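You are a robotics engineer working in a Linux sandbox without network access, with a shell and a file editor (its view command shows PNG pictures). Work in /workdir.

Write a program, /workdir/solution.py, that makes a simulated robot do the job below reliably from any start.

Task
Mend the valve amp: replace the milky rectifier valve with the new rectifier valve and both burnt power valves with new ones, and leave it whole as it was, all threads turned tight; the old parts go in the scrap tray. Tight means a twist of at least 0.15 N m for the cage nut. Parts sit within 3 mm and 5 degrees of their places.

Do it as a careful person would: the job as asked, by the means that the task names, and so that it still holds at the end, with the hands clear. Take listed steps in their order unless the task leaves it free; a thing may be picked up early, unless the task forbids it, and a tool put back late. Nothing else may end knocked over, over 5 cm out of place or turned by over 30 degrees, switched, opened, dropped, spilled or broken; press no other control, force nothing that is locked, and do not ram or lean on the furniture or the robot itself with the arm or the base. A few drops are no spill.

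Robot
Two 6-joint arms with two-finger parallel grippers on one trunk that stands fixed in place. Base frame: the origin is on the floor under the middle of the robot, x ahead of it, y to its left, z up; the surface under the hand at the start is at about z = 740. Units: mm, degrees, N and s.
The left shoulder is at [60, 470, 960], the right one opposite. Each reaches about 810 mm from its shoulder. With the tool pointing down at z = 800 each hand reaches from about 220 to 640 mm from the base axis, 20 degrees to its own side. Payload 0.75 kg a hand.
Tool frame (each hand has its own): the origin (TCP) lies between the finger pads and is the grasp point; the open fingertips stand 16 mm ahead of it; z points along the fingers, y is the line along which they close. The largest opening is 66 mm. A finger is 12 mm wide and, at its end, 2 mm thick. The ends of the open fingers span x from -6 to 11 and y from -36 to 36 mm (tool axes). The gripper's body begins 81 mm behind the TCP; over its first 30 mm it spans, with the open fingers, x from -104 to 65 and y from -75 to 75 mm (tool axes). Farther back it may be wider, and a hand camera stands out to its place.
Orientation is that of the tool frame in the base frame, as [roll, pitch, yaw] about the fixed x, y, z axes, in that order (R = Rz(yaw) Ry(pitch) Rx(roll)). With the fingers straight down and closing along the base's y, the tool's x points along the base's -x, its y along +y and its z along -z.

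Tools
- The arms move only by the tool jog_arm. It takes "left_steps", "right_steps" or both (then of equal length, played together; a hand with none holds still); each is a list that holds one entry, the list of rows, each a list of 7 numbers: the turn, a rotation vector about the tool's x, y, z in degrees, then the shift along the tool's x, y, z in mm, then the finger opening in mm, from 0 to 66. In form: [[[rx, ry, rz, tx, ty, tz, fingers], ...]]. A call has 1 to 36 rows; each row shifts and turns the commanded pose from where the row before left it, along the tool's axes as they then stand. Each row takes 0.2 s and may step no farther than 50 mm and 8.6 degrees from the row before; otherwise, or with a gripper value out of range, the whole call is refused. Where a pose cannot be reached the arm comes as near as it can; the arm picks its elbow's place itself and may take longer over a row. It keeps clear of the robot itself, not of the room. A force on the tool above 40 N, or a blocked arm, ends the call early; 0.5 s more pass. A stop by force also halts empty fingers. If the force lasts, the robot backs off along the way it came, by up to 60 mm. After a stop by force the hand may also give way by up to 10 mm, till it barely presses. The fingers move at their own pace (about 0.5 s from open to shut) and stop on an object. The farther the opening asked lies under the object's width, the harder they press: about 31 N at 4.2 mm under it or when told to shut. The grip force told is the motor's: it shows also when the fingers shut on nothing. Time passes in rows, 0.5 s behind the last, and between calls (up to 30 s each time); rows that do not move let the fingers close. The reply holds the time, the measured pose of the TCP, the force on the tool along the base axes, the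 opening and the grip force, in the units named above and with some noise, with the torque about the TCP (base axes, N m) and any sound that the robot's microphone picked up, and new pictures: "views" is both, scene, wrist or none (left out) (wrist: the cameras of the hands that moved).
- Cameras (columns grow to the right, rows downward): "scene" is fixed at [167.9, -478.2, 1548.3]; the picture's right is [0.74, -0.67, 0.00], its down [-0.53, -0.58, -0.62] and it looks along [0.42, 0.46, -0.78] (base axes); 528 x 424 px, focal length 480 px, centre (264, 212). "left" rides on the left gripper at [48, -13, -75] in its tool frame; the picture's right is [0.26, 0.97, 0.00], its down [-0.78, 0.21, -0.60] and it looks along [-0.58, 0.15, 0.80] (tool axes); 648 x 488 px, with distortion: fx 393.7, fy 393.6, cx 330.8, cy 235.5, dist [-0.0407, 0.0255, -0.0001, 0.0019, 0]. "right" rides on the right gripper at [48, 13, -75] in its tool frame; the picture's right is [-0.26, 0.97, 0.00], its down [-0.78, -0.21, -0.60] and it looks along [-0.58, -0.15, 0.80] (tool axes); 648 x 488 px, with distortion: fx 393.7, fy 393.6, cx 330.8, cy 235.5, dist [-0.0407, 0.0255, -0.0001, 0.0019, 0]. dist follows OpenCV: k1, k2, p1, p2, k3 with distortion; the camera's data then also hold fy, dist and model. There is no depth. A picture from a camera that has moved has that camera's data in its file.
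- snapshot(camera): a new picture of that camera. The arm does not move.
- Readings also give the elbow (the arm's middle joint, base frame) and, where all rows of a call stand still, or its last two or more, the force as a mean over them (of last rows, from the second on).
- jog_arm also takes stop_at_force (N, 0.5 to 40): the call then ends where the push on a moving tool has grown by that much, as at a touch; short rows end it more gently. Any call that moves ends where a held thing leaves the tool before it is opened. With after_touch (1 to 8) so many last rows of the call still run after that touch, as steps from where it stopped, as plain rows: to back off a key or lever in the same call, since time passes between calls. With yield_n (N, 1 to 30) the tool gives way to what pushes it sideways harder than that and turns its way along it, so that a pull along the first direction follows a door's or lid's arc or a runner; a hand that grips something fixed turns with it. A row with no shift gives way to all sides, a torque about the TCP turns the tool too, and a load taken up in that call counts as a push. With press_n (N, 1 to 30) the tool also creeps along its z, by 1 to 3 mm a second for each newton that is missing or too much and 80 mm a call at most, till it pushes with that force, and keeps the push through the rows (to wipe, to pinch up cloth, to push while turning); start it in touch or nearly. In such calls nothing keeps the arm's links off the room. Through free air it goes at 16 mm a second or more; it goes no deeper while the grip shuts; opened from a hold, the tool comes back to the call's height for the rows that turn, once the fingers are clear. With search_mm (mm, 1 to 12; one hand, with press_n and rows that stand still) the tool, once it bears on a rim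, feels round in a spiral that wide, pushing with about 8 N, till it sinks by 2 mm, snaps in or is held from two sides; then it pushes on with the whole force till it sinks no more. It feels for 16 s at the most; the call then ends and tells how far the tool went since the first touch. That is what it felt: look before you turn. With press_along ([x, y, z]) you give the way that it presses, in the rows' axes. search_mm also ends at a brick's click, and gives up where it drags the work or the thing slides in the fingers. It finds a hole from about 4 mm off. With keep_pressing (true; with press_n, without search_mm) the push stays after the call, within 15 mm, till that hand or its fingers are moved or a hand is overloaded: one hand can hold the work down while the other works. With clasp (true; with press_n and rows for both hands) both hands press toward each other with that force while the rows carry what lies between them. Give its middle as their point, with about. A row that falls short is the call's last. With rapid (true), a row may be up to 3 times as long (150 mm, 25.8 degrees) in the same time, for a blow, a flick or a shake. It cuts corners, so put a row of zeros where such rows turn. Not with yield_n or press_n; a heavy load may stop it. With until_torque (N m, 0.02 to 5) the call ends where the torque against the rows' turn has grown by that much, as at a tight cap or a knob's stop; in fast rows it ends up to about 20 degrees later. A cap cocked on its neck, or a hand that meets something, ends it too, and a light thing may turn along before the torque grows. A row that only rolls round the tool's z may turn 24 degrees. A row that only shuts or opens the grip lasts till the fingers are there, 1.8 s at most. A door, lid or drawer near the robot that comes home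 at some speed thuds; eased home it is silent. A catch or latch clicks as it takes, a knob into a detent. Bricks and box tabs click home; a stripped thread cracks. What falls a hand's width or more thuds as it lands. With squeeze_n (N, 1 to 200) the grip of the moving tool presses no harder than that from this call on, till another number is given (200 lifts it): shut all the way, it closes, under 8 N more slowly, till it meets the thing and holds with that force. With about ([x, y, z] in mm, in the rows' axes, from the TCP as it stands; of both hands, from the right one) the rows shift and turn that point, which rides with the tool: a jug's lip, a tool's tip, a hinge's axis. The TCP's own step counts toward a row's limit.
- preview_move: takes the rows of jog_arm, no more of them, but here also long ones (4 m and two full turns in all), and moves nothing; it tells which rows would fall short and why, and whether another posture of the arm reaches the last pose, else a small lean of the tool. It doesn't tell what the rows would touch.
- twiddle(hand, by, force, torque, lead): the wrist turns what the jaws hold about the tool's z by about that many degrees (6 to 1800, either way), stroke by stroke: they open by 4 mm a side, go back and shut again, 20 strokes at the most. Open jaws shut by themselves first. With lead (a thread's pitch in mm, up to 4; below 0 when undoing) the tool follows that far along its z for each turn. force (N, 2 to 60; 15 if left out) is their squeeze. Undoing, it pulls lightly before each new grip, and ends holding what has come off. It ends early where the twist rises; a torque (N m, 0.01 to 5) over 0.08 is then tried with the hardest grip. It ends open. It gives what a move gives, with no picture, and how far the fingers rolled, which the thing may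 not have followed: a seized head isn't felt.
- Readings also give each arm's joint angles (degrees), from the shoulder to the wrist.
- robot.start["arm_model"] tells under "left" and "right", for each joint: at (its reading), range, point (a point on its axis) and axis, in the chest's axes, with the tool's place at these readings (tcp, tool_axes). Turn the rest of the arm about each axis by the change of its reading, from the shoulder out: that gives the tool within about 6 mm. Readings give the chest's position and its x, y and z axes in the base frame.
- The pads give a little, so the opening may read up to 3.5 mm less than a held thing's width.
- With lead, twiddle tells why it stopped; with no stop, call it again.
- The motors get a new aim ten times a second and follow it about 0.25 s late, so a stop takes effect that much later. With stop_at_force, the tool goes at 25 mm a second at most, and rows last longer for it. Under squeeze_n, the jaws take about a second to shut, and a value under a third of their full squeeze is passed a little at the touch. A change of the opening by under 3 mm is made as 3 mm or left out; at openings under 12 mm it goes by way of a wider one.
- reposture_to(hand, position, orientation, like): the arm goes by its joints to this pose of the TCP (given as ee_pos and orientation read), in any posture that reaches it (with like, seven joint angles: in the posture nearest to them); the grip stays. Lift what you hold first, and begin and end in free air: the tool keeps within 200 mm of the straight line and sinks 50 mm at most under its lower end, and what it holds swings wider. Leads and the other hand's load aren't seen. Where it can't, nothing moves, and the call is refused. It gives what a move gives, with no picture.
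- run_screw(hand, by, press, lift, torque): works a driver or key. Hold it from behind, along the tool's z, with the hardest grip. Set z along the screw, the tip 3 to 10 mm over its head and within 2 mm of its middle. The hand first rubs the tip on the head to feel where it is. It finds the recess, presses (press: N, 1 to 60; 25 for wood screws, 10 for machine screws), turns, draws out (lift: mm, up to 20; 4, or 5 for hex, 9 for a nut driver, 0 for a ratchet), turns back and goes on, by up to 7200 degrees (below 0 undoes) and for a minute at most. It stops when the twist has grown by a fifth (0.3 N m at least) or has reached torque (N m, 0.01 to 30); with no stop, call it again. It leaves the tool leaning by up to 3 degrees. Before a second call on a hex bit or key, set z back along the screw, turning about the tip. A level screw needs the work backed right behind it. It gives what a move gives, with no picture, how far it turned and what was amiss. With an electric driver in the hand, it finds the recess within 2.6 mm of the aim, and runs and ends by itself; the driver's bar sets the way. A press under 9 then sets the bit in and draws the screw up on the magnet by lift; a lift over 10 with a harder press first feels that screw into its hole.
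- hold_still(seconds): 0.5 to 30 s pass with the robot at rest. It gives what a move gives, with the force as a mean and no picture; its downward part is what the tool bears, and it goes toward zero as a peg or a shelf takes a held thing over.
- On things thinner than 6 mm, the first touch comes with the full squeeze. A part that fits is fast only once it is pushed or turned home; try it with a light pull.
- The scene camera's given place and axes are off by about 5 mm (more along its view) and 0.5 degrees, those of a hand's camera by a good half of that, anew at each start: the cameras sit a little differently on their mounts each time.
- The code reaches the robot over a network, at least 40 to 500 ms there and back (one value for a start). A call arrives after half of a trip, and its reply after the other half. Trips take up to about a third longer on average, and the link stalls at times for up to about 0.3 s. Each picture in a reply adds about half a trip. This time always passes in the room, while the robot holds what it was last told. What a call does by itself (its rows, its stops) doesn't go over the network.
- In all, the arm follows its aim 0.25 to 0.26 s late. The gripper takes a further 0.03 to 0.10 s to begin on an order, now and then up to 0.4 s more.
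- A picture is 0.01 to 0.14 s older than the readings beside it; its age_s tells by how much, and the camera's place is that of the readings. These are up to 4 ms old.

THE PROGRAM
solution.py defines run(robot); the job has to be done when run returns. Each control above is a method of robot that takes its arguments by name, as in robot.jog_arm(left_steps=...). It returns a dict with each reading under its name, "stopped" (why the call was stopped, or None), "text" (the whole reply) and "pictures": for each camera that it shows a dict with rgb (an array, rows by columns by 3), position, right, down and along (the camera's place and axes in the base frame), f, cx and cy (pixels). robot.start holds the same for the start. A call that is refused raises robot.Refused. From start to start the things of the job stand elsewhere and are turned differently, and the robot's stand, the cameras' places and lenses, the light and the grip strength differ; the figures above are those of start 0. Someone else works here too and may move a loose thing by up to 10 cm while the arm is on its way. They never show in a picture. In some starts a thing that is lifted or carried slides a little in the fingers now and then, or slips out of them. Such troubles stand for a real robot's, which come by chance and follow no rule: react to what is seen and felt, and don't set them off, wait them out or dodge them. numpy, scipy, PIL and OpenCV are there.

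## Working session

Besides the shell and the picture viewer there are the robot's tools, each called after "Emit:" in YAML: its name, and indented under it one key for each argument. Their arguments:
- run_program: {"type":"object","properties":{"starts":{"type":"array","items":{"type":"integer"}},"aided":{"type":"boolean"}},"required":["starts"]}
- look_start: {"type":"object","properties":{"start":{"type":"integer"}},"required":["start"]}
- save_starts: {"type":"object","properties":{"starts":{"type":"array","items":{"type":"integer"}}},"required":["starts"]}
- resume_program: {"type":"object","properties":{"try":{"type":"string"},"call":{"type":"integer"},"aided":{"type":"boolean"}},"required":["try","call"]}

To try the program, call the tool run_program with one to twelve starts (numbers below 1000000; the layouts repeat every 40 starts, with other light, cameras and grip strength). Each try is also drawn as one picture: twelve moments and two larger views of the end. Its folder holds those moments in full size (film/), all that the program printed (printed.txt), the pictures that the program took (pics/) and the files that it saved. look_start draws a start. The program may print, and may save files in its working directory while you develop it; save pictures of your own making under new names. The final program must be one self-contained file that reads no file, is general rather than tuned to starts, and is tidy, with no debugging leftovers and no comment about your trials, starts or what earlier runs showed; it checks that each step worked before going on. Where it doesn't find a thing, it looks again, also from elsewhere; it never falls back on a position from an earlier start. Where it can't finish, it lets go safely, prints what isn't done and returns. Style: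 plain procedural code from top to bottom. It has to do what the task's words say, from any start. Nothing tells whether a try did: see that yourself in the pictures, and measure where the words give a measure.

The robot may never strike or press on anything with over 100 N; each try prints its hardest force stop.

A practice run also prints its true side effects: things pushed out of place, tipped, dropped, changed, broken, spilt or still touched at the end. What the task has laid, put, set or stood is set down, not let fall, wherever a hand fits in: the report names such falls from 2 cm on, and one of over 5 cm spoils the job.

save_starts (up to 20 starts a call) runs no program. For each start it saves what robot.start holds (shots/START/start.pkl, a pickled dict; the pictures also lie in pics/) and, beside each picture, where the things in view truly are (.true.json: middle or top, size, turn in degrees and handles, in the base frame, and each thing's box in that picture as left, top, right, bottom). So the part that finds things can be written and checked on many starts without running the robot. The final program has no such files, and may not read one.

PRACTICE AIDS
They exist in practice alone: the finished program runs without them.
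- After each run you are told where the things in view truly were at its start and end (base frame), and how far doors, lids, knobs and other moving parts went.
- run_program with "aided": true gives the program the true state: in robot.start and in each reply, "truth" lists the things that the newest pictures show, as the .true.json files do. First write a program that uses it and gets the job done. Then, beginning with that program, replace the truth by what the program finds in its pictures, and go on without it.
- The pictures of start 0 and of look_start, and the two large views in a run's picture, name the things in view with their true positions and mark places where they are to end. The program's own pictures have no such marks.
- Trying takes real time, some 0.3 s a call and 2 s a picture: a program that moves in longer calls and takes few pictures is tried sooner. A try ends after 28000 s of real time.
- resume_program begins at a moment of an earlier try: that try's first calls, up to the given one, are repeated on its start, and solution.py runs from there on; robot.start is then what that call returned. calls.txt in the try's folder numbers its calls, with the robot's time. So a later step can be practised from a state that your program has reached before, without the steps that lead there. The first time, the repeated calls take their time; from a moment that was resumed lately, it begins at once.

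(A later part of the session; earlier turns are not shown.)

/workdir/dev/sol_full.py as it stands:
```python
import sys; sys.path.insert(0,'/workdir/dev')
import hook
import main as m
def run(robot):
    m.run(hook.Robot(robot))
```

Emit:
run_program:
  starts: [62,73]
  aided: false

```text
start 62: the program ran to its end; ended at 1120 s after 437 calls; force stops 0; side effects: none; picture: runs/037_start62/film.png
truly, at the start (base frame, mm): valve cage middle [501.0, -50.0, 854.0], turned -90.0 degrees; new rectifier valve middle [563.0, -319.0, 789.0], turned -93.0 degrees; new power valve middle [499.0, -316.0, 785.0], turned -93.0 degrees; new power valve middle [436.0, -313.0, 785.0], turned -93.0 degrees; cage nut middle [501.0, -174.0, 806.0], turned -90.0 degrees; milky rectifier valve middle [501.0, 7.0, 841.0], turned -90.0 degrees; burnt power valve middle [501.0, -50.0, 837.0], turned -90.0 degrees; burnt power valve middle [501.0, -107.0, 837.0], turned -90.0 degrees; scrap tray top [537.0, 230.0, 744.0], turned -90.0 degrees; valve amplifier middle [540.0, -50.0, 800.0], turned -90.0 degrees; scrap tray middle [537.0, 230.0, 755.0], turned -90.0 degrees; valve holder middle [499.0, -316.0, 748.0], turned -93.0 degrees
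truly, at the end (base frame, mm): valve cage middle [501.0, -50.0, 854.0], turned -90.0 degrees; new rectifier valve middle [501.0, 7.0, 841.0], turned -90.0 degrees; new power valve middle [501.0, -50.0, 837.0], turned -91.0 degrees; new power valve middle [501.0, -107.0, 837.0], turned -91.0 degrees; cage nut middle [500.0, -174.0, 806.0], turned 1.0 degrees; milky rectifier valve middle [533.0, 268.0, 761.0], turned 85.0 degrees; burnt power valve middle [534.0, 231.0, 759.0], turned 72.0 degrees; burnt power valve middle [534.0, 190.0, 759.0], turned 87.0 degrees; scrap tray top [536.0, 228.0, 744.0], turned -89.0 degrees; tailpiece spacer middle [472.0, -385.0, 746.0], turned -90.0 degrees; valve holder middle [513.0, -315.0, 748.0], turned -93.0 degrees; power plug middle [310.0, 515.0, 746.0], turned 80.0 degrees; thumbwheel middle [472.0, -440.0, 746.0], turned -90.0 degrees; scrap tray middle [536.0, 228.0, 755.0], turned -89.0 degrees; thumb nut middle [527.0, -385.0, 748.0], turned -90.0 degrees; power lead middle [409.0, 535.0, 743.0]
The amp is mended.

start 73: the program ran to its end; ended at 1375 s after 499 calls; force stops 0; side effects: none; picture: runs/037_start73/film.png
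truly, at the start (base frame, mm): valve cage middle [501.0, -50.0, 854.0], turned -90.0 degrees; new rectifier valve middle [510.0, -294.0, 789.0], turned -86.0 degrees; new power valve middle [446.0, -299.0, 785.0], turned -86.0 degrees; new power valve middle [382.0, -304.0, 785.0], turned -86.0 degrees; milky rectifier valve middle [501.0, 7.0, 841.0], turned -90.0 degrees; burnt power valve middle [501.0, -50.0, 837.0], turned -90.0 degrees; burnt power valve middle [501.0, -107.0, 837.0], turned -90.0 degrees; scrap tray top [537.0, 230.0, 744.0], turned -90.0 degrees; valve holder middle [446.0, -299.0, 748.0], turned -86.0 degrees; tailpiece spacer middle [472.0, -385.0, 746.0], turned -90.0 degrees; thumb nut middle [527.0, -385.0, 748.0], turned -90.0 degrees; thumbwheel middle [472.0, -440.0, 746.0], turned -90.0 degrees; thumb nut middle [527.0, -440.0, 748.0], turned -90.0 degrees; tone knob middle [582.0, -385.0, 750.0], turned -90.0 degrees; thumbwheel middle [472.0, -495.0, 746.0], turned -90.0 degrees; valve amplifier middle [540.0, -50.0, 800.0], turned -90.0 degrees
truly, at the end (base frame, mm): valve cage middle [501.0, -50.0, 854.0], turned -90.0 degrees; new rectifier valve middle [502.0, 7.0, 841.0], turned -91.0 degrees; new power valve middle [502.0, -50.0, 837.0], turned -91.0 degrees; new power valve middle [502.0, -107.0, 837.0], turned -90.0 degrees; cage nut middle [502.0, -174.0, 806.0], turned 170.0 degrees; milky rectifier valve middle [536.0, 268.0, 761.0], turned 81.0 degrees; burnt power valve middle [537.0, 230.0, 759.0], turned 75.0 degrees; burnt power valve middle [536.0, 188.0, 759.0], turned 87.0 degrees; scrap tray top [537.0, 227.0, 744.0], turned -89.0 degrees; valve holder middle [462.0, -296.0, 748.0], turned -85.0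 degrees; tailpiece spacer middle [472.0, -385.0, 746.0], turned -90.0 degrees; thumbwheel middle [472.0, -440.0, 746.0], turned -90.0 degrees; thumb nut middle [527.0, -385.0, 748.0], turned -90.0 degrees; scrap tray middle [537.0, 227.0, 755.0], turned -89.0 degrees; thumbwheel middle [472.0, -495.0, 746.0], turned -90.0 degrees; thumb nut middle [527.0, -440.0, 748.0], turned -90.0 degrees
Trouble: the cage didn't go on.
Trouble: the nut isn't on its stud.
The amp is mended.
```

View /workdir/runs/037_start73/film.png

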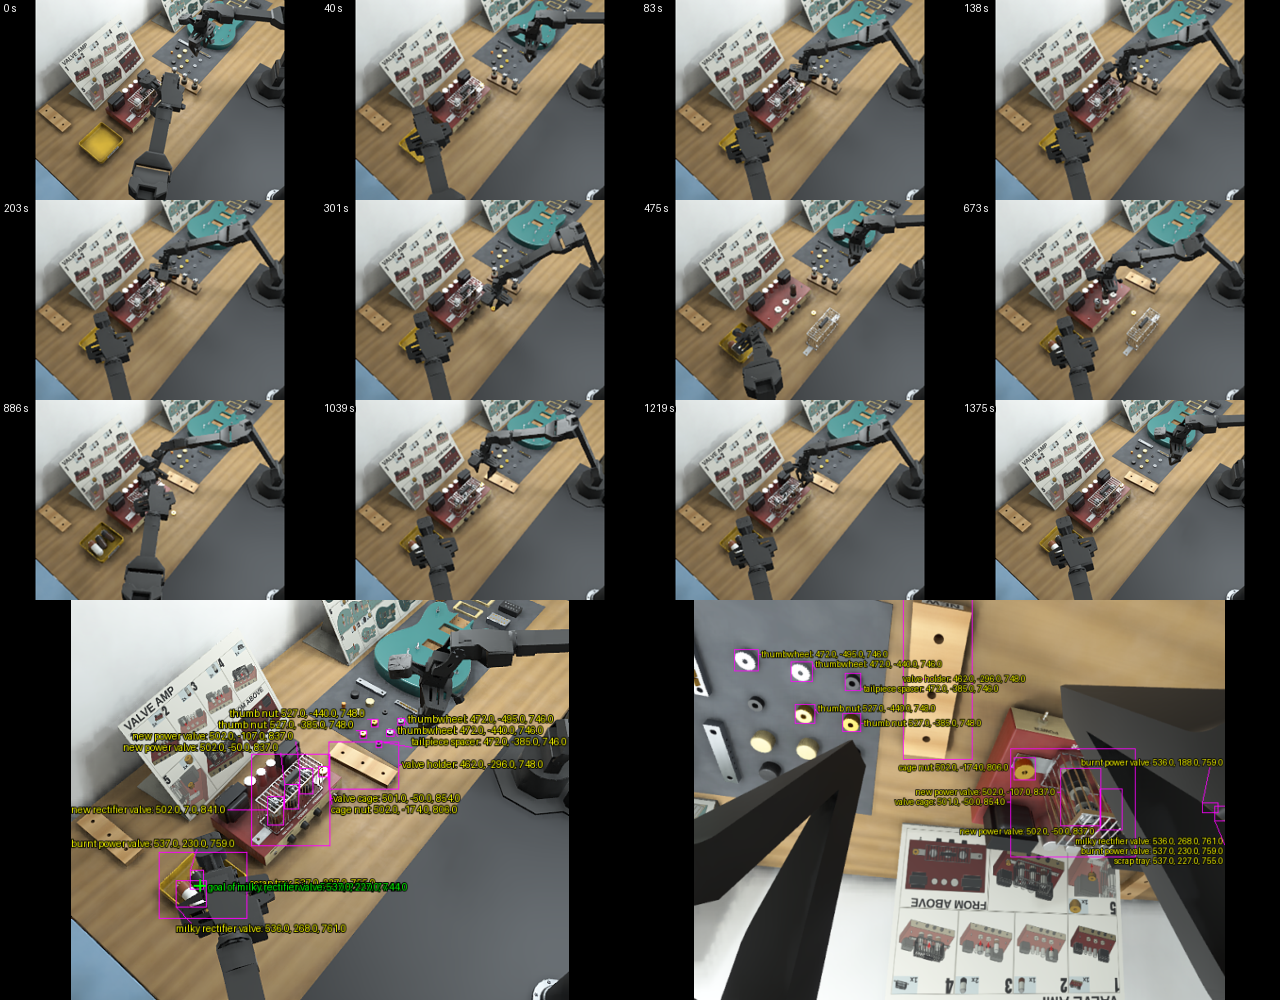

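```bash
cd /workdir && ls runs/037_start73 | head; ls runs/037_start73/pics | wc -l; sed -n 1,3p runs/037_start73/calls.txt | cut -c1-400; sed -n 360,470p runs/037_start73/calls.txt | cut -c1-220; mkdir -p bak; cp solution.py bak/solution_037.py
```

```text
calls.txt
film
film.png
pics
printed.txt
solution.py
196
1 3.6 s jog_arm
2 5.7 s jog_arm
3 6.0 s snapshot
360 956.3 s jog_arm
361 959.4 s jog_arm
362 961.6 s jog_arm
363 962.0 s snapshot
364 962.7 s snapshot
365 967.9 s jog_arm
366 973.9 s jog_arm
367 974.3 s snapshot
368 977.1 s jog_arm
369 977.6 s snapshot
370 980.2 s jog_arm
371 982.9 s jog_arm
372 984.9 s jog_arm
373 987.2 s jog_arm
374 989.5 s jog_arm
375 991.8 s jog_arm
376 994.4 s jog_arm
377 1001.6 s jog_arm
378 1004.0 s jog_arm
379 1004.4 s snapshot
380 1007.7 s jog_arm
381 1008.2 s snapshot
382 1011.2 s jog_arm
383 1013.7 s jog_arm
384 1020.1 s jog_arm
385 1026.3 s jog_arm
386 1028.6 s jog_arm
387 1030.5 s jog_arm
388 1033.7 s jog_arm
389 1035.6 s jog_arm
390 1036.0 s snapshot
391 1038.8 s hold_still
392 1040.2 s hold_still
393 1043.0 s jog_arm
394 1045.8 s jog_arm
395 1046.2 s snapshot
396 1049.3 s jog_arm
397 1049.7 s snapshot
398 1053.2 s jog_arm
399 1056.2 s jog_arm
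400 1058.3 s jog_arm
401 1060.4 s jog_arm
402 1062.3 s jog_arm
403 1064.6 s jog_arm
404 1067.0 s jog_arm
405 1069.3 s jog_arm
406 1071.7 s jog_arm
407 1074.3 s jog_arm
408 1077.1 s jog_arm
409 1079.6 s jog_arm
410 1080.0 s snapshot
411 1083.3 s jog_arm
412 1085.4 s jog_arm
413 1085.8 s snapshot
414 1088.6 s jog_arm
415 1090.7 s jog_arm
416 1091.2 s snapshot
417 1094.3 s jog_arm
418 1096.6 s jog_arm
419 1098.5 s jog_arm
420 1101.8 s jog_arm
421 1103.7 s jog_arm
422 1104.2 s snapshot
423 1107.7 s jog_arm
424 1108.2 s snapshot
425 1111.2 s jog_arm
426 1111.6 s snapshot
427 1115.1 s jog_arm
428 1118.0 s jog_arm
429 1120.3 s jog_arm
430 1122.5 s jog_arm
431 1124.6 s jog_arm
432 1126.8 s jog_arm
433 1129.0 s jog_arm
434 1131.1 s jog_arm
435 1133.8 s jog_arm
436 1142.3 s jog_arm
437 1144.8 s jog_arm
438 1153.7 s jog_arm
439 1156.5 s jog_arm
440 1164.9 s jog_arm
441 1166.7 s jog_arm
442 1167.1 s snapshot
443 1169.8 s jog_arm
444 1172.4 s jog_arm
445 1180.7 s jog_arm
446 1183.3 s jog_arm
447 1191.7 s jog_arm
448 1194.3 s jog_arm
449 1202.6 s jog_arm
450 1204.3 s jog_arm
451 1204.9 s snapshot
452 1207.9 s jog_arm
453 1210.6 s jog_arm
454 1218.9 s jog_arm
455 1221.5 s jog_arm
456 1230.0 s jog_arm
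457 1232.6 s jog_arm
458 1241.1 s jog_arm
459 1242.8 s jog_arm
460 1243.2 s snapshot
461 1245.8 s jog_arm
462 1248.5 s jog_arm
463 1256.9 s jog_arm
464 1259.5 s jog_arm
465 1267.8 s jog_arm
466 1270.4 s jog_arm
467 1278.8 s jog_arm
468 1280.5 s jog_arm
469 1281.0 s snapshot
470 1283.8 s jog_arm
```

```bash
cd /workdir && cp dev/sol_full.py solution.py
```

```text
(no output)
```

Emit:
run_program:
  starts: [73,0,18,19,20,23,24,25,26,27]
  aided: true

```text
start 73: the program ran to its end; ended at 1383 s after 512 calls; force stops 0; side effects: none; picture: runs/038_start73/film.png
truly, at the start (base frame, mm): valve cage middle [501.0, -50.0, 854.0], turned -90.0 degrees; new rectifier valve middle [510.0, -294.0, 789.0], turned -86.0 degrees; new power valve middle [446.0, -299.0, 785.0], turned -86.0 degrees; new power valve middle [382.0, -304.0, 785.0], turned -86.0 degrees; milky rectifier valve middle [501.0, 7.0, 841.0], turned -90.0 degrees; burnt power valve middle [501.0, -50.0, 837.0], turned -90.0 degrees; burnt power valve middle [501.0, -107.0, 837.0], turned -90.0 degrees; scrap tray top [537.0, 230.0, 744.0], turned -90.0 degrees; valve holder middle [446.0, -299.0, 748.0], turned -86.0 degrees; tailpiece spacer middle [472.0, -385.0, 746.0], turned -90.0 degrees; thumb nut middle [527.0, -385.0, 748.0], turned -90.0 degrees; thumbwheel middle [472.0, -440.0, 746.0], turned -90.0 degrees; thumb nut middle [527.0, -440.0, 748.0], turned -90.0 degrees; tone knob middle [582.0, -385.0, 750.0], turned -90.0 degrees; thumbwheel middle [472.0, -495.0, 746.0], turned -90.0 degrees; valve amplifier middle [540.0, -50.0, 800.0], turned -90.0 degrees
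truly, at the end (base frame, mm): valve cage middle [502.0, -50.0, 854.0], turned -90.0 degrees; new rectifier valve middle [501.0, 7.0, 841.0], turned -90.0 degrees; new power valve middle [501.0, -50.0, 837.0], turned -90.0 degrees; new power valve middle [501.0, -107.0, 837.0], turned -91.0 degrees; cage nut middle [501.0, -174.0, 806.0], turned 178.0 degrees; milky rectifier valve middle [534.0, 267.0, 761.0], turned 83.0 degrees; burnt power valve middle [535.0, 229.0, 759.0], turned 81.0 degrees; burnt power valve middle [536.0, 189.0, 759.0], turned 88.0 degrees; scrap tray top [537.0, 228.0, 744.0], turned -90.0 degrees; valve holder middle [461.0, -296.0, 748.0], turned -85.0 degrees; tailpiece spacer middle [472.0, -385.0, 746.0], turned -90.0 degrees; thumbwheel middle [472.0, -440.0, 746.0], turned -90.0 degrees; scrap tray middle [537.0, 228.0, 755.0], turned -90.0 degrees; thumb nut middle [527.0, -385.0, 748.0], turned -90.0 degrees; thumbwheel middle [472.0, -495.0, 746.0], turned -90.0 degrees; thumb nut middle [527.0, -440.0, 748.0], turned -90.0 degrees
[331] Trouble: the cage isn't down on the amp.
[372] Trouble: the cage isn't down on the amp.
[510] The amp is mended.

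start 0: the program ran to its end; ended at 1161 s after 421 calls; force stops 0; side effects: none; picture: runs/038_start0/film.png
truly, at the start (base frame, mm): valve cage middle [501.0, -50.0, 854.0], turned -90.0 degrees; new rectifier valve middle [547.0, -287.0, 789.0], turned -77.0 degrees; new power valve middle [484.0, -302.0, 785.0], turned -77.0 degrees; new power valve middle [422.0, -316.0, 785.0], turned -77.0 degrees; cage nut middle [501.0, -174.0, 806.0], turned -90.0 degrees; milky rectifier valve middle [501.0, 7.0, 841.0], turned -90.0 degrees; burnt power valve middle [501.0, -50.0, 837.0], turned -90.0 degrees; burnt power valve middle [501.0, -107.0, 837.0], turned -90.0 degrees; scrap tray top [537.0, 230.0, 744.0], turned -90.0 degrees; valve holder middle [484.0, -302.0, 748.0], turned -77.0 degrees; valve amplifier middle [540.0, -50.0, 800.0], turned -90.0 degrees
truly, at the end (base frame, mm): valve cage middle [500.0, -49.0, 854.0], turned -90.0 degrees; new rectifier valve middle [501.0, 7.0, 841.0], turned -91.0 degrees; new power valve middle [500.0, -50.0, 837.0], turned -90.0 degrees; new power valve middle [500.0, -107.0, 837.0], turned -91.0 degrees; cage nut middle [373.0, -110.0, 749.0], turned -67.0 degrees; milky rectifier valve middle [540.0, 270.0, 761.0], turned 84.0 degrees; burnt power valve middle [537.0, 231.0, 759.0], turned 86.0 degrees; burnt power valve middle [537.0, 191.0, 759.0], turned 87.0 degrees; scrap tray top [537.0, 230.0, 744.0], turned -90.0 degrees; valve holder middle [496.0, -297.0, 748.0], turned -76.0 degrees; tailpiece spacer middle [472.0, -385.0, 746.0], turned -90.0 degrees; power plug middle [310.0, 515.0, 746.0], turned 80.0 degrees; thumbwheel middle [472.0, -440.0, 746.0], turned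 -90.0 degrees; thumb nut middle [527.0, -385.0, 748.0], turned -90.0 degrees; scrap tray middle [537.0, 230.0, 755.0], turned -90.0 degrees; power plug middle [310.0, 555.0, 746.0], turned -60.0 degrees
[91] Trouble: the right arm was stopped: stopped in row 17 (right hand): the held thing left the tool; the commanded pose is now the measured one.
[361] look failed in sight
[363] look failed in find
[365] look failed in find
[367] look failed in find
[369] look failed in find
[371] look failed in find
[371] Trouble: the nut wasn't found.
[377] look failed in sight
[379] look failed in find
[381] look failed in find
[383] look failed in find
[385] look failed in find
[387] look failed in find
[387] Trouble: the nut wasn't found.
[393] look failed in sight
[395] look failed in find
[397] look failed in find
[399] look failed in find
[401] look failed in find
[403] look failed in find
[403] Trouble: the nut wasn't found.
[409] look failed in sight
[411] look failed in find
[413] look failed in find
[415] look failed in find
[417] look failed in find
[419] look failed in find
[419] Trouble: the nut wasn't found.
[419] Not done: put the cage nut back; turn the cage nut tight.

start 18: the program ran to its end; ended at 926 s after 355 calls; force stops 0; side effects: none; picture: runs/038_start18/film.png
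truly, at the start (base frame, mm): valve cage middle [501.0, -50.0, 854.0], turned -90.0 degrees; new rectifier valve middle [517.0, -275.0, 789.0], turned -75.0 degrees; new power valve middle [455.0, -292.0, 785.0], turned -75.0 degrees; new power valve middle [393.0, -308.0, 785.0], turned -75.0 degrees; cage nut middle [501.0, -174.0, 806.0], turned -90.0 degrees; milky rectifier valve middle [501.0, 7.0, 841.0], turned -90.0 degrees; burnt power valve middle [501.0, -50.0, 837.0], turned -90.0 degrees; burnt power valve middle [501.0, -107.0, 837.0], turned -90.0 degrees; scrap tray top [537.0, 230.0, 744.0], turned -90.0 degrees; valve holder middle [455.0, -292.0, 748.0], turned -75.0 degrees; valve amplifier middle [540.0, -50.0, 800.0], turned -90.0 degrees; scrap tray middle [537.0, 230.0, 755.0], turned -90.0 degrees; tailpiece spacer middle [472.0, -385.0, 746.0], turned -90.0 degrees
truly, at the end (base frame, mm): valve cage middle [271.0, -50.0, 800.0], turned -90.0 degrees; new rectifier valve middle [501.0, 7.0, 841.0], turned -91.0 degrees; new power valve middle [501.0, -50.0, 837.0], turned -91.0 degrees; new power valve middle [501.0, -107.0, 837.0], turned -92.0 degrees; cage nut middle [372.0, -110.0, 749.0], turned 93.0 degrees; milky rectifier valve middle [535.0, 268.0, 761.0], turned 87.0 degrees; burnt power valve middle [536.0, 229.0, 759.0], turned 81.0 degrees; burnt power valve middle [536.0, 188.0, 759.0], turned 88.0 degrees; scrap tray top [536.0, 227.0, 744.0], turned -89.0 degrees; valve holder middle [471.0, -287.0, 748.0], turned -75.0 degrees; tailpiece spacer middle [472.0, -385.0, 746.0], turned -90.0 degrees; thumbwheel middle [472.0, -440.0, 746.0], turned -90.0 degrees; scrap tray middle [536.0, 227.0, 755.0], turned -89.0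 degrees; thumb nut middle [527.0, -385.0, 748.0], turned -90.0 degrees; power plug middle [310.0, 515.0, 746.0], turned 80.0 degrees; thumbwheel middle [472.0, -495.0, 746.0], turned -90.0 degrees
[116] Trouble: the right arm was stopped: stopped in row 6 (right hand): the held thing left the tool; the commanded pose is now the measured one.
[295] look failed in sight
[299] look failed in sight
[303] look failed in sight
[305] Trouble: the cage isn't in its place.
[311] look failed in sight
[315] look failed in sight
[319] look failed in sight
[321] Trouble: the cage isn't in its place.
[327] look failed in sight
[331] look failed in sight
[335] look failed in sight
[337] Trouble: the cage isn't in its place.
[343] look failed in sight
[347] look failed in sight
[351] look failed in sight
[353] Trouble: the cage isn't in its place.
[353] Not done: put the cage back; put the cage nut back; turn the cage nut tight.

start 19: the program ran to its end; ended at 1132 s after 434 calls; force stops 0; side effects: none; picture: runs/038_start19/film.png
truly, at the start (base frame, mm): valve cage middle [501.0, -50.0, 854.0], turned -90.0 degrees; new rectifier valve middle [580.0, -309.0, 789.0], turned -89.0 degrees; new power valve middle [516.0, -309.0, 785.0], turned -89.0 degrees; new power valve middle [452.0, -310.0, 785.0], turned -89.0 degrees; cage nut middle [501.0, -174.0, 806.0], turned -90.0 degrees; milky rectifier valve middle [501.0, 7.0, 841.0], turned -90.0 degrees; burnt power valve middle [501.0, -50.0, 837.0], turned -90.0 degrees; burnt power valve middle [501.0, -107.0, 837.0], turned -90.0 degrees; scrap tray top [537.0, 230.0, 744.0], turned -90.0 degrees; valve holder middle [516.0, -309.0, 748.0], turned -89.0 degrees; tailpiece spacer middle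 [472.0, -385.0, 746.0], turned -90.0 degrees; valve amplifier middle [540.0, -50.0, 800.0], turned -90.0 degrees; thumb nut middle [527.0, -385.0, 748.0], turned -90.0 degrees; thumbwheel middle [472.0, -440.0, 746.0], turned -90.0 degrees; tone knob middle [582.0, -385.0, 750.0], turned -90.0 degrees; thumb nut middle [527.0, -440.0, 748.0], turned -90.0 degrees
truly, at the end (base frame, mm): valve cage middle [502.0, -50.0, 854.0], turned -90.0 degrees; new rectifier valve middle [502.0, 7.0, 841.0], turned -89.0 degrees; new power valve middle [502.0, -50.0, 837.0], turned -90.0 degrees; new power valve middle [502.0, -107.0, 837.0], turned -99.0 degrees; cage nut middle [502.0, -174.0, 806.0], turned 132.0 degrees; milky rectifier valve middle [534.0, 266.0, 761.0], turned 87.0 degrees; burnt power valve middle [535.0, 227.0, 759.0], turned 83.0 degrees; burnt power valve middle [536.0, 187.0, 759.0], turned 87.0 degrees; scrap tray top [537.0, 229.0, 744.0], turned -90.0 degrees; tailpiece spacer middle [472.0, -385.0, 746.0], turned -90.0 degrees; valve holder middle [530.0, -308.0, 748.0], turned -89.0 degrees; thumbwheel middle [472.0, -440.0, 746.0], turned -90.0 degrees; power plug middle [310.0, 515.0, 746.0], turned 80.0 degrees; thumb nut middle [527.0, -385.0, 748.0], turned -90.0 degrees; scrap tray middle [537.0, 229.0, 755.0], turned -90.0 degrees; power lead middle [409.0, 535.0, 743.0]
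[432] The amp is mended.

start 20: the program ran to its end; ended at 1242 s after 446 calls; force stops 0; side effects: none; picture: runs/038_start20/film.png
truly, at the start (base frame, mm): valve cage middle [501.0, -50.0, 854.0], turned -90.0 degrees; new rectifier valve middle [519.0, -281.0, 789.0], turned -95.0 degrees; new power valve middle [455.0, -275.0, 785.0], turned -95.0 degrees; new power valve middle [391.0, -269.0, 785.0], turned -95.0 degrees; cage nut middle [501.0, -174.0, 806.0], turned -90.0 degrees; milky rectifier valve middle [501.0, 7.0, 841.0], turned -90.0 degrees; burnt power valve middle [501.0, -50.0, 837.0], turned -90.0 degrees; burnt power valve middle [501.0, -107.0, 837.0], turned -90.0 degrees; scrap tray top [537.0, 230.0, 744.0], turned -90.0 degrees; valve holder middle [455.0, -275.0, 748.0], turned -95.0 degrees; valve amplifier middle [540.0, -50.0, 800.0], turned -90.0 degrees; tailpiece spacer middle [472.0, -385.0, 746.0], turned -90.0 degrees; scrap tray middle [537.0, 230.0, 755.0], turned -90.0 degrees; thumb nut middle [527.0, -385.0, 748.0], turned -90.0 degrees
truly, at the end (base frame, mm): valve cage middle [501.0, -49.0, 854.0], turned -90.0 degrees; new rectifier valve middle [501.0, 8.0, 841.0], turned -91.0 degrees; new power valve middle [500.0, -49.0, 837.0], turned -91.0 degrees; new power valve middle [500.0, -106.0, 837.0], turned -91.0 degrees; cage nut middle [500.0, -173.0, 806.0], turned 16.0 degrees; milky rectifier valve middle [533.0, 269.0, 761.0], turned 88.0 degrees; burnt power valve middle [534.0, 231.0, 759.0], turned 79.0 degrees; burnt power valve middle [536.0, 191.0, 759.0], turned 87.0 degrees; scrap tray top [537.0, 229.0, 744.0], turned -90.0 degrees; valve holder middle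 [466.0, -269.0, 748.0], turned -95.0 degrees; tailpiece spacer middle [472.0, -385.0, 746.0], turned -90.0 degrees; power plug middle [310.0, 515.0, 746.0], turned 80.0 degrees; thumbwheel middle [472.0, -440.0, 746.0], turned -90.0 degrees; scrap tray middle [537.0, 229.0, 755.0], turned -90.0 degrees; thumb nut middle [527.0, -385.0, 748.0], turned -90.0 degrees; power lead middle [409.0, 535.0, 743.0]
[341] look failed in sight
[344] look failed in find
[444] The amp is mended.

start 23: the program ran to its end; ended at 1177 s after 453 calls; force stops 0; side effects: none; picture: runs/038_start23/film.png
truly, at the start (base frame, mm): valve cage middle [501.0, -50.0, 854.0], turned -90.0 degrees; new rectifier valve middle [524.0, -316.0, 789.0], turned -88.0 degrees; new power valve middle [460.0, -318.0, 785.0], turned -88.0 degrees; new power valve middle [396.0, -320.0, 785.0], turned -88.0 degrees; cage nut middle [501.0, -174.0, 806.0], turned -90.0 degrees; milky rectifier valve middle [501.0, 7.0, 841.0], turned -90.0 degrees; burnt power valve middle [501.0, -50.0, 837.0], turned -90.0 degrees; burnt power valve middle [501.0, -107.0, 837.0], turned -90.0 degrees; scrap tray top [537.0, 230.0, 744.0], turned -90.0 degrees; valve holder middle [460.0, -318.0, 748.0], turned -88.0 degrees; valve amplifier middle [540.0, -50.0, 800.0], turned -90.0 degrees; tailpiece spacer middle [472.0, -385.0, 746.0], turned -90.0 degrees
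truly, at the end (base frame, mm): valve cage middle [500.0, -50.0, 854.0], turned -90.0 degrees; new rectifier valve middle [501.0, 8.0, 841.0], turned -91.0 degrees; new power valve middle [501.0, -49.0, 837.0], turned -91.0 degrees; new power valve middle [501.0, -106.0, 837.0], turned -91.0 degrees; cage nut middle [501.0, -173.0, 806.0], turned 18.0 degrees; milky rectifier valve middle [539.0, 272.0, 761.0], turned 85.0 degrees; burnt power valve middle [537.0, 235.0, 759.0], turned 74.0 degrees; burnt power valve middle [537.0, 194.0, 759.0], turned 87.0 degrees; scrap tray top [537.0, 230.0, 744.0], turned -90.0 degrees; valve holder middle [472.0, -316.0, 748.0], turned -88.0 degrees; tailpiece spacer middle [472.0, -385.0, 746.0], turned -90.0 degrees; thumbwheel middle [472.0, -440.0, 746.0], turned -90.0 degrees; power plug middle [310.0, 515.0, 746.0], turned 80.0 degrees; thumb nut middle [527.0, -385.0, 748.0], turned -90.0 degrees; scrap tray middle [537.0, 230.0, 755.0], turned -90.0 degrees; thumb nut middle [527.0, -440.0, 748.0], turned -90.0 degrees
[451] The amp is mended.

start 24: the program ran to its end; ended at 1097 s after 425 calls; force stops 0; side effects: none; picture: runs/038_start24/film.png
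truly, at the start (base frame, mm): valve cage middle [501.0, -50.0, 854.0], turned -90.0 degrees; new rectifier valve middle [609.0, -257.0, 789.0], turned -75.0 degrees; new power valve middle [547.0, -273.0, 785.0], turned -75.0 degrees; new power valve middle [485.0, -290.0, 785.0], turned -75.0 degrees; cage nut middle [501.0, -174.0, 806.0], turned -90.0 degrees; milky rectifier valve middle [501.0, 7.0, 841.0], turned -90.0 degrees; burnt power valve middle [501.0, -50.0, 837.0], turned -90.0 degrees; burnt power valve middle [501.0, -107.0, 837.0], turned -90.0 degrees; scrap tray top [537.0, 230.0, 744.0], turned -90.0 degrees; valve holder middle [547.0, -273.0, 748.0], turned -75.0 degrees; valve amplifier middle [540.0, -50.0, 800.0], turned -90.0 degrees; thumb nut middle [527.0, -385.0, 748.0], turned -90.0 degrees; thumbwheel middle [472.0, -440.0, 746.0], turned -90.0 degrees; tone knob middle [582.0, -385.0, 750.0], turned -90.0 degrees; scrap tray middle [537.0, 230.0, 755.0], turned -90.0 degrees; thumbwheel middle [472.0, -495.0, 746.0], turned -90.0 degrees
truly, at the end (base frame, mm): valve cage middle [501.0, -49.0, 854.0], turned -90.0 degrees; new rectifier valve middle [501.0, 8.0, 841.0], turned -90.0 degrees; new power valve middle [501.0, -49.0, 837.0], turned -90.0 degrees; new power valve middle [501.0, -106.0, 837.0], turned -91.0 degrees; cage nut middle [501.0, -173.0, 806.0], turned 167.0 degrees; milky rectifier valve middle [535.0, 264.0, 761.0], turned 85.0 degrees; burnt power valve middle [535.0, 227.0, 759.0], turned 78.0 degrees; burnt power valve middle [537.0, 187.0, 759.0], turned 88.0 degrees; scrap tray top [536.0, 226.0, 744.0], turned -89.0 degrees; tailpiece spacer middle [472.0, -385.0, 746.0], turned -90.0 degrees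; power plug middle [310.0, 515.0, 746.0], turned 80.0 degrees; scrap tray middle [536.0, 226.0, 755.0], turned -89.0 degrees; thumbwheel middle [472.0, -440.0, 746.0], turned -90.0 degrees; thumb nut middle [527.0, -385.0, 748.0], turned -90.0 degrees; power plug middle [310.0, 555.0, 746.0], turned -60.0 degrees; power lead middle [409.0, 535.0, 743.0]
[404] look failed in tighten_nut
[420] look failed in tighten_nut
[423] The amp is mended.

start 25: the program ran to its end; ended at 1036 s after 418 calls; force stops 0; side effects: none; picture: runs/038_start25/film.png
truly, at the start (base frame, mm): valve cage middle [501.0, -50.0, 854.0], turned -90.0 degrees; new rectifier valve middle [543.0, -284.0, 789.0], turned -76.0 degrees; new power valve middle [481.0, -299.0, 785.0], turned -76.0 degrees; new power valve middle [419.0, -314.0, 785.0], turned -76.0 degrees; cage nut middle [501.0, -174.0, 806.0], turned -90.0 degrees; milky rectifier valve middle [501.0, 7.0, 841.0], turned -90.0 degrees; burnt power valve middle [501.0, -50.0, 837.0], turned -90.0 degrees; burnt power valve middle [501.0, -107.0, 837.0], turned -90.0 degrees; scrap tray top [537.0, 230.0, 744.0], turned -90.0 degrees; valve holder middle [481.0, -299.0, 748.0], turned -76.0 degrees; tailpiece spacer middle [472.0, -385.0, 746.0], turned -90.0 degrees; valve amplifier middle [540.0, -50.0, 800.0], turned -90.0 degrees; thumb nut middle [527.0, -385.0, 748.0], turned -90.0 degrees; thumbwheel middle [472.0, -440.0, 746.0], turned -90.0 degrees; scrap tray middle [537.0, 230.0, 755.0], turned -90.0 degrees; thumb nut middle [527.0, -440.0, 748.0], turned -90.0 degrees
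truly, at the end (base frame, mm): valve cage middle [501.0, -50.0, 854.0], turned -90.0 degrees; new rectifier valve middle [501.0, 7.0, 841.0], turned -88.0 degrees; new power valve middle [501.0, -50.0, 837.0], turned -90.0 degrees; new power valve middle [500.0, -107.0, 837.0], turned -91.0 degrees; cage nut middle [500.0, -174.0, 806.0], turned 42.0 degrees; milky rectifier valve middle [537.0, 265.0, 761.0], turned 84.0 degrees; burnt power valve middle [537.0, 228.0, 759.0], turned 74.0 degrees; burnt power valve middle [537.0, 185.0, 759.0], turned 88.0 degrees; scrap tray top [536.0, 225.0, 744.0], turned -89.0 degrees; tailpiece spacer middle [472.0, -385.0, 746.0], turned -90.0 degrees; valve holder middle [494.0, -294.0, 748.0], turned -76.0 degrees; thumbwheel middle [472.0, -440.0, 746.0], turned -90.0 degrees; power plug middle [310.0, 515.0, 746.0], turned 80.0 degrees; thumb nut middle [527.0, -385.0, 748.0], turned -90.0 degrees; scrap tray middle [536.0, 225.0, 755.0], turned -89.0 degrees; thumbwheel middle [472.0, -495.0, 746.0], turned -90.0 degrees
[416] The amp is mended.

start 26: the program ran to its end; ended at 1077 s after 432 calls; force stops 0; side effects: none; picture: runs/038_start26/film.png
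truly, at the start (base frame, mm): valve cage middle [501.0, -50.0, 854.0], turned -90.0 degrees; new rectifier valve middle [481.0, -298.0, 789.0], turned -92.0 degrees; new power valve middle [417.0, -295.0, 785.0], turned -92.0 degrees; new power valve middle [353.0, -293.0, 785.0], turned -92.0 degrees; cage nut middle [501.0, -174.0, 806.0], turned -90.0 degrees; milky rectifier valve middle [501.0, 7.0, 841.0], turned -90.0 degrees; burnt power valve middle [501.0, -50.0, 837.0], turned -90.0 degrees; burnt power valve middle [501.0, -107.0, 837.0], turned -90.0 degrees; scrap tray top [537.0, 230.0, 744.0], turned -90.0 degrees; valve holder middle [417.0, -295.0, 748.0], turned -92.0 degrees; tailpiece spacer middle [472.0, -385.0, 746.0], turned -90.0 degrees; thumb nut middle [527.0, -385.0, 748.0], turned -90.0 degrees; thumbwheel middle [472.0, -440.0, 746.0], turned -90.0 degrees; valve amplifier middle [540.0, -50.0, 800.0], turned -90.0 degrees; thumb nut middle [527.0, -440.0, 748.0], turned -90.0 degrees; tone knob middle [582.0, -385.0, 750.0], turned -90.0 degrees
truly, at the end (base frame, mm): valve cage middle [502.0, -50.0, 854.0], turned -90.0 degrees; new rectifier valve middle [502.0, 7.0, 841.0], turned -90.0 degrees; new power valve middle [502.0, -50.0, 837.0], turned -90.0 degrees; new power valve middle [502.0, -107.0, 837.0], turned -90.0 degrees; cage nut middle [502.0, -174.0, 806.0], turned 169.0 degrees; milky rectifier valve middle [540.0, 264.0, 761.0], turned 85.0 degrees; burnt power valve middle [538.0, 228.0, 759.0], turned 75.0 degrees; burnt power valve middle [538.0, 184.0, 759.0], turned 87.0 degrees; scrap tray top [536.0, 224.0, 744.0], turned -89.0 degrees; valve holder middle [428.0, -290.0, 748.0], turned -91.0 degrees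; tailpiece spacer middle [472.0, -385.0, 746.0], turned -90.0 degrees; scrap tray middle [536.0, 224.0, 755.0], turned -89.0 degrees; thumbwheel middle [472.0, -440.0, 746.0], turned -90.0 degrees; thumb nut middle [527.0, -385.0, 748.0], turned -90.0 degrees; thumbwheel middle [472.0, -495.0, 746.0], turned -90.0 degrees; power lead middle [409.0, 535.0, 743.0]
[412] look failed in tighten_nut
[427] look failed in tighten_nut
[430] The amp is mended.

start 27: the program ran to its end; ended at 1083 s after 433 calls; force stops 0; side effects: none; picture: runs/038_start27/film.png
truly, at the start (base frame, mm): valve cage middle [501.0, -50.0, 854.0], turned -90.0 degrees; new rectifier valve middle [494.0, -262.0, 789.0], turned -71.0 degrees; new power valve middle [434.0, -283.0, 785.0], turned -71.0 degrees; new power valve middle [373.0, -304.0, 785.0], turned -71.0 degrees; cage nut middle [501.0, -174.0, 806.0], turned -90.0 degrees; milky rectifier valve middle [501.0, 7.0, 841.0], turned -90.0 degrees; burnt power valve middle [501.0, -50.0, 837.0], turned -90.0 degrees; burnt power valve middle [501.0, -107.0, 837.0], turned -90.0 degrees; scrap tray top [537.0, 230.0, 744.0], turned -90.0 degrees; power plug middle [310.0, 630.0, 746.0], turned -60.0 degrees; power lead middle [409.0, 610.0, 743.0]; power plug middle [310.0, 590.0, 746.0], turned 80.0 degrees; valve holder middle [434.0, -283.0, 748.0], turned -71.0 degrees; power plug middle [310.0, 555.0, 746.0], turned -60.0 degrees; power lead middle [409.0, 535.0, 743.0]; power plug middle [310.0, 515.0, 746.0], turned 80.0 degrees
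truly, at the end (base frame, mm): valve cage middle [501.0, -50.0, 854.0], turned -90.0 degrees; new rectifier valve middle [501.0, 7.0, 841.0], turned -91.0 degrees; new power valve middle [501.0, -50.0, 837.0], turned -91.0 degrees; new power valve middle [501.0, -107.0, 837.0], turned -90.0 degrees; cage nut middle [501.0, -174.0, 806.0], turned 167.0 degrees; milky rectifier valve middle [541.0, 270.0, 761.0], turned 81.0 degrees; burnt power valve middle [536.0, 232.0, 759.0], turned 72.0 degrees; burnt power valve middle [536.0, 190.0, 759.0], turned 87.0 degrees; scrap tray top [536.0, 227.0, 744.0], turned -89.0 degrees; valve holder middle [447.0, -278.0, 748.0], turned -71.0 degrees; tailpiece spacer middle [472.0, -385.0, 746.0], turned -90.0 degrees; scrap tray middle [536.0, 227.0, 755.0], turned -89.0 degrees; thumbwheel middle [472.0, -440.0, 746.0], turned -90.0 degrees; thumb nut middle [527.0, -385.0, 748.0], turned -90.0 degrees; power plug middle [310.0, 515.0, 746.0], turned 80.0 degrees; thumbwheel middle [472.0, -495.0, 746.0], turned -90.0 degrees
[431] The amp is mended.
```

```bash
cd /workdir; grep -E "^\[(8[3-9]|9[0-9]) " runs/038_start0/trace.txt | cut -c1-260; echo; grep -E "^\[(10[5-9]|11[0-9]|12[0-2]) " runs/038_start18/trace.txt | cut -c1-260
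```

```text
[83 281s] twirl r 4  [ 503.6 -176.1  832.7] F [-0.2  0.  -0.5] Tz 0.0 gap 32.5  
[83 281s] TWIRL (-1, 3, 1.5) False z 6.0
[84 283s] set_grip<lift r 4  [ 502.4 -175.8  833.3] F [-4.6 -2.2  0.1] Tz 0.0 gap 21.7  
[85 285s] push<pull r 7  [ 502.5 -175.8  834.8] F [-3.7 -3.  -2.2] Tz -0.03 gap 21.7  
[86 288s] push<pull r 7  [ 502.8 -175.7  836.1] F [-3.5 -2.4 -4.2] Tz -0.01 gap 21.7  
[87 290s] push<pull r 7  [ 502.9 -175.8  836.9] F [-2.7 -3.1 -4.5] Tz 0.02 gap 21.7  
[88 292s] push<pull r 7  [ 502.8 -175.7  837.9] F [-4.5 -3.8 -6.1] Tz -0.05 gap 21.7  
[89 295s] push<pull r 7  [ 507.  -173.   849.2] F [-0.  -0.2 -2.8] Tz 0.01 gap 21.7  
[90 297s] move<lift r 8  [ 505.8 -173.2  871.1] F [ 0.3  0.  -2.3] Tz -0.04 gap 21.7  
[91 303s] travel<set_aside r 21  [ 374.4 -111.4  817.9] F [-0.7  0.   1.9] Tz 0.03 gap 0.0 stopped in row 17 (right hand): the held thing left the tool; the commanded pose is now the measured one {'heard': 'thud', 'stopped in row 17 (right hand)': 'the held th
[91 303s] Trouble: the right arm was stopped: stopped in row 17 (right hand): the held thing left the tool; the commanded pose is now the measured one.
[91 303s] checkpoint t91
[92 303s] RECOVER
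[92 303s]   truth valve cage [500.0, -50.0, 854.0] -90.0 0
[92 303s]   truth new rectifier valve [547.0, -287.0, 789.0] -77.0 0
[92 303s]   truth new power valve [484.0, -302.0, 785.0] -77.0 0
[92 303s]   truth new power valve [422.0, -316.0, 785.0] -77.0 0
[92 303s]   truth cage nut [373.0, -110.0, 749.0] -67.0 0
[92 303s]   truth milky rectifier valve [501.0, 7.0, 841.0] -90.0 0
[92 303s]   truth burnt power valve [500.0, -50.0, 837.0] -90.0 0
[92 303s]   truth burnt power valve [500.0, -107.0, 837.0] -90.0 0
[92 303s]   truth scrap tray [537.0, 230.0, 744.0] -90.0 None
[92 303s]   truth valve amplifier [539.0, -50.0, 800.0] -90.0 0
[92 303s]   truth valve holder [484.0, -302.0, 748.0] -77.0 0
[93 305s] hold_still r 0 {'seconds': 0.5} [ 374.3 -111.4  817.8] F [0.2 0.7 0.2] Tz 0.04 gap 0.0  
[94 306s] hold_still r 0 {'seconds': 0.5} [ 374.3 -111.4  817.7] F [ 0.3  0.1 -0.1] Tz 0.05 gap 0.0  
[95 308s] set_grip<let_go r 4  [ 374.9 -112.1  817.8] F [ 1.2  0.8 -1.9] Tz -0.05 gap 16.1  
[96 311s] move<release r 11  [ 372.3 -122.7  890.5] F [-0.2  0.2 -1.2] Tz -0.01 gap 16.1  
[97 314s] set_grip<release r 4  [ 372.5 -122.4  891. ] F [-0.5 -0.1 -0.9] Tz 0.03 gap 66.1  
[97 314s] checkpoint s1
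[98 318s] travel<approach r 15  [ 507.1 -103.9  985.9] F [-0.7 -0.1 -0.3] Tz -0.06 gap 66.1  
[99 318s] LOOK sight ok amp 0.76/99 r[-1.2  1.4 -0.7 -0.5 -0.2 -0.4] cage 0.92/123 d[-0.   0.  -0.1 -0.   0.  -0. ] 2.5s

[105 306s] push<pull r 7  [501.4 -50.7 917.4] F [ 1.1  0.1 -4. ] Tz 0.09 gap 13.4  
[106 308s] push<pull r 7  [501.4 -50.6 920.4] F [-0.3 -1.3 -4.5] Tz -0.06 gap 13.4  
[107 310s] push<pull r 7  [501.4 -50.2 922.9] F [-0.3 -0.8 -4.6] Tz 0.0 gap 13.4  
[108 312s] push<pull r 7  [501.5 -50.1 924.4] F [ 2.   0.2 -4.8] Tz -0.05 gap 13.4  
[109 314s] push<pull r 7  [501.7 -49.9 927.8] F [ 1.8 -0.6 -4.8] Tz -0.1 gap 13.4  
[110 316s] push<pull r 7  [502.2 -49.2 935. ] F [ 0.   0.2 -4.4] Tz -0.09 gap 13.4  
[111 319s] move<lift r 8  [504.7 -48.8 948.6] F [ 6.3  2.2 -1.3] Tz 0.05 gap 13.4  
[112 321s] move<take_cage_off r 7  [498.3 -51.7 956.7] F [ 1.8  1.2 -2.1] Tz 0.03 gap 13.4  
[113 324s] move<take_cage_off r 12  [ 499.6  -52.9 1024.5] F [ 1.   1.7 -1.6] Tz 0.04 gap 13.4  
[114 330s] travel<set_aside r 23  [273.1 -48.9 905.7] F [ 0.8  1.  -2.6] Tz 0.0 gap 13.4  
[115 330s] LOOK set_aside ok amp 0.94/62 r[ 1.  -0.3  0.2 -0.1  0.2  0.2] cage 0.69/142 d[-0.5 -0.7  0.1 -0.6  0.4  0.3] 2.1s
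[116 332s] move<set_aside r 7  [270.1 -52.4 877.9] F [0.2 0.3 0.7] Tz 0.03 gap 0.0 stopped in row 6 (right hand): the held thing left the tool; the commanded pose is now the measured one {'stopped in row 6 (right hand)': 'the held thing left the tool; the comm
[116 332s] Trouble: the right arm was stopped: stopped in row 6 (right hand): the held thing left the tool; the commanded pose is now the measured one.
[116 332s] checkpoint t116
[117 332s] RECOVER
[117 332s]   truth valve cage [271.0, -50.0, 800.0] -90.0 0
[117 332s]   truth new rectifier valve [517.0, -275.0, 789.0] -75.0 0
[117 332s]   truth new power valve [455.0, -292.0, 785.0] -75.0 0
[117 332s]   truth new power valve [393.0, -308.0, 785.0] -75.0 0
[117 332s]   truth cage nut [372.0, -110.0, 749.0] 93.0 0
[117 332s]   truth milky rectifier valve [501.0, 7.0, 841.0] -90.0 0
[117 332s]   truth burnt power valve [501.0, -50.0, 837.0] -90.0 0
[117 332s]   truth burnt power valve [501.0, -107.0, 837.0] -90.0 0
[117 332s]   truth scrap tray [537.0, 230.0, 744.0] -90.0 None
[117 332s]   truth valve amplifier [540.0, -50.0, 800.0] -90.0 0
[117 332s]   truth valve holder [455.0, -292.0, 748.0] -75.0 0
[117 332s]   truth scrap tray [537.0, 230.0, 755.0] -90.0 0
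[118 333s] hold_still r 0 {'seconds': 0.5} [270.2 -52.6 877.7] F [-0.8  0.9  1.4] Tz -0.08 gap 0.0  
[119 334s] hold_still r 0 {'seconds': 0.5} [270.2 -52.6 877.8] F [-0.6  0.   0.2] Tz -0.04 gap 0.0  
[120 336s] set_grip<let_go r 4  [269.5 -53.4 877.1] F [ 2.1  3.4 -1.8] Tz -0.04 gap 16.0  
[121 339s] move<release r 11  [269.7 -83.1 943. ] F [1.3 1.1 0.4] Tz -0.01 gap 16.0  
[122 341s] set_grip<release r 4  [269.5 -83.5 942.2] F [ 0.9  0.7 -0.4] Tz -0.04 gap 65.6  
```

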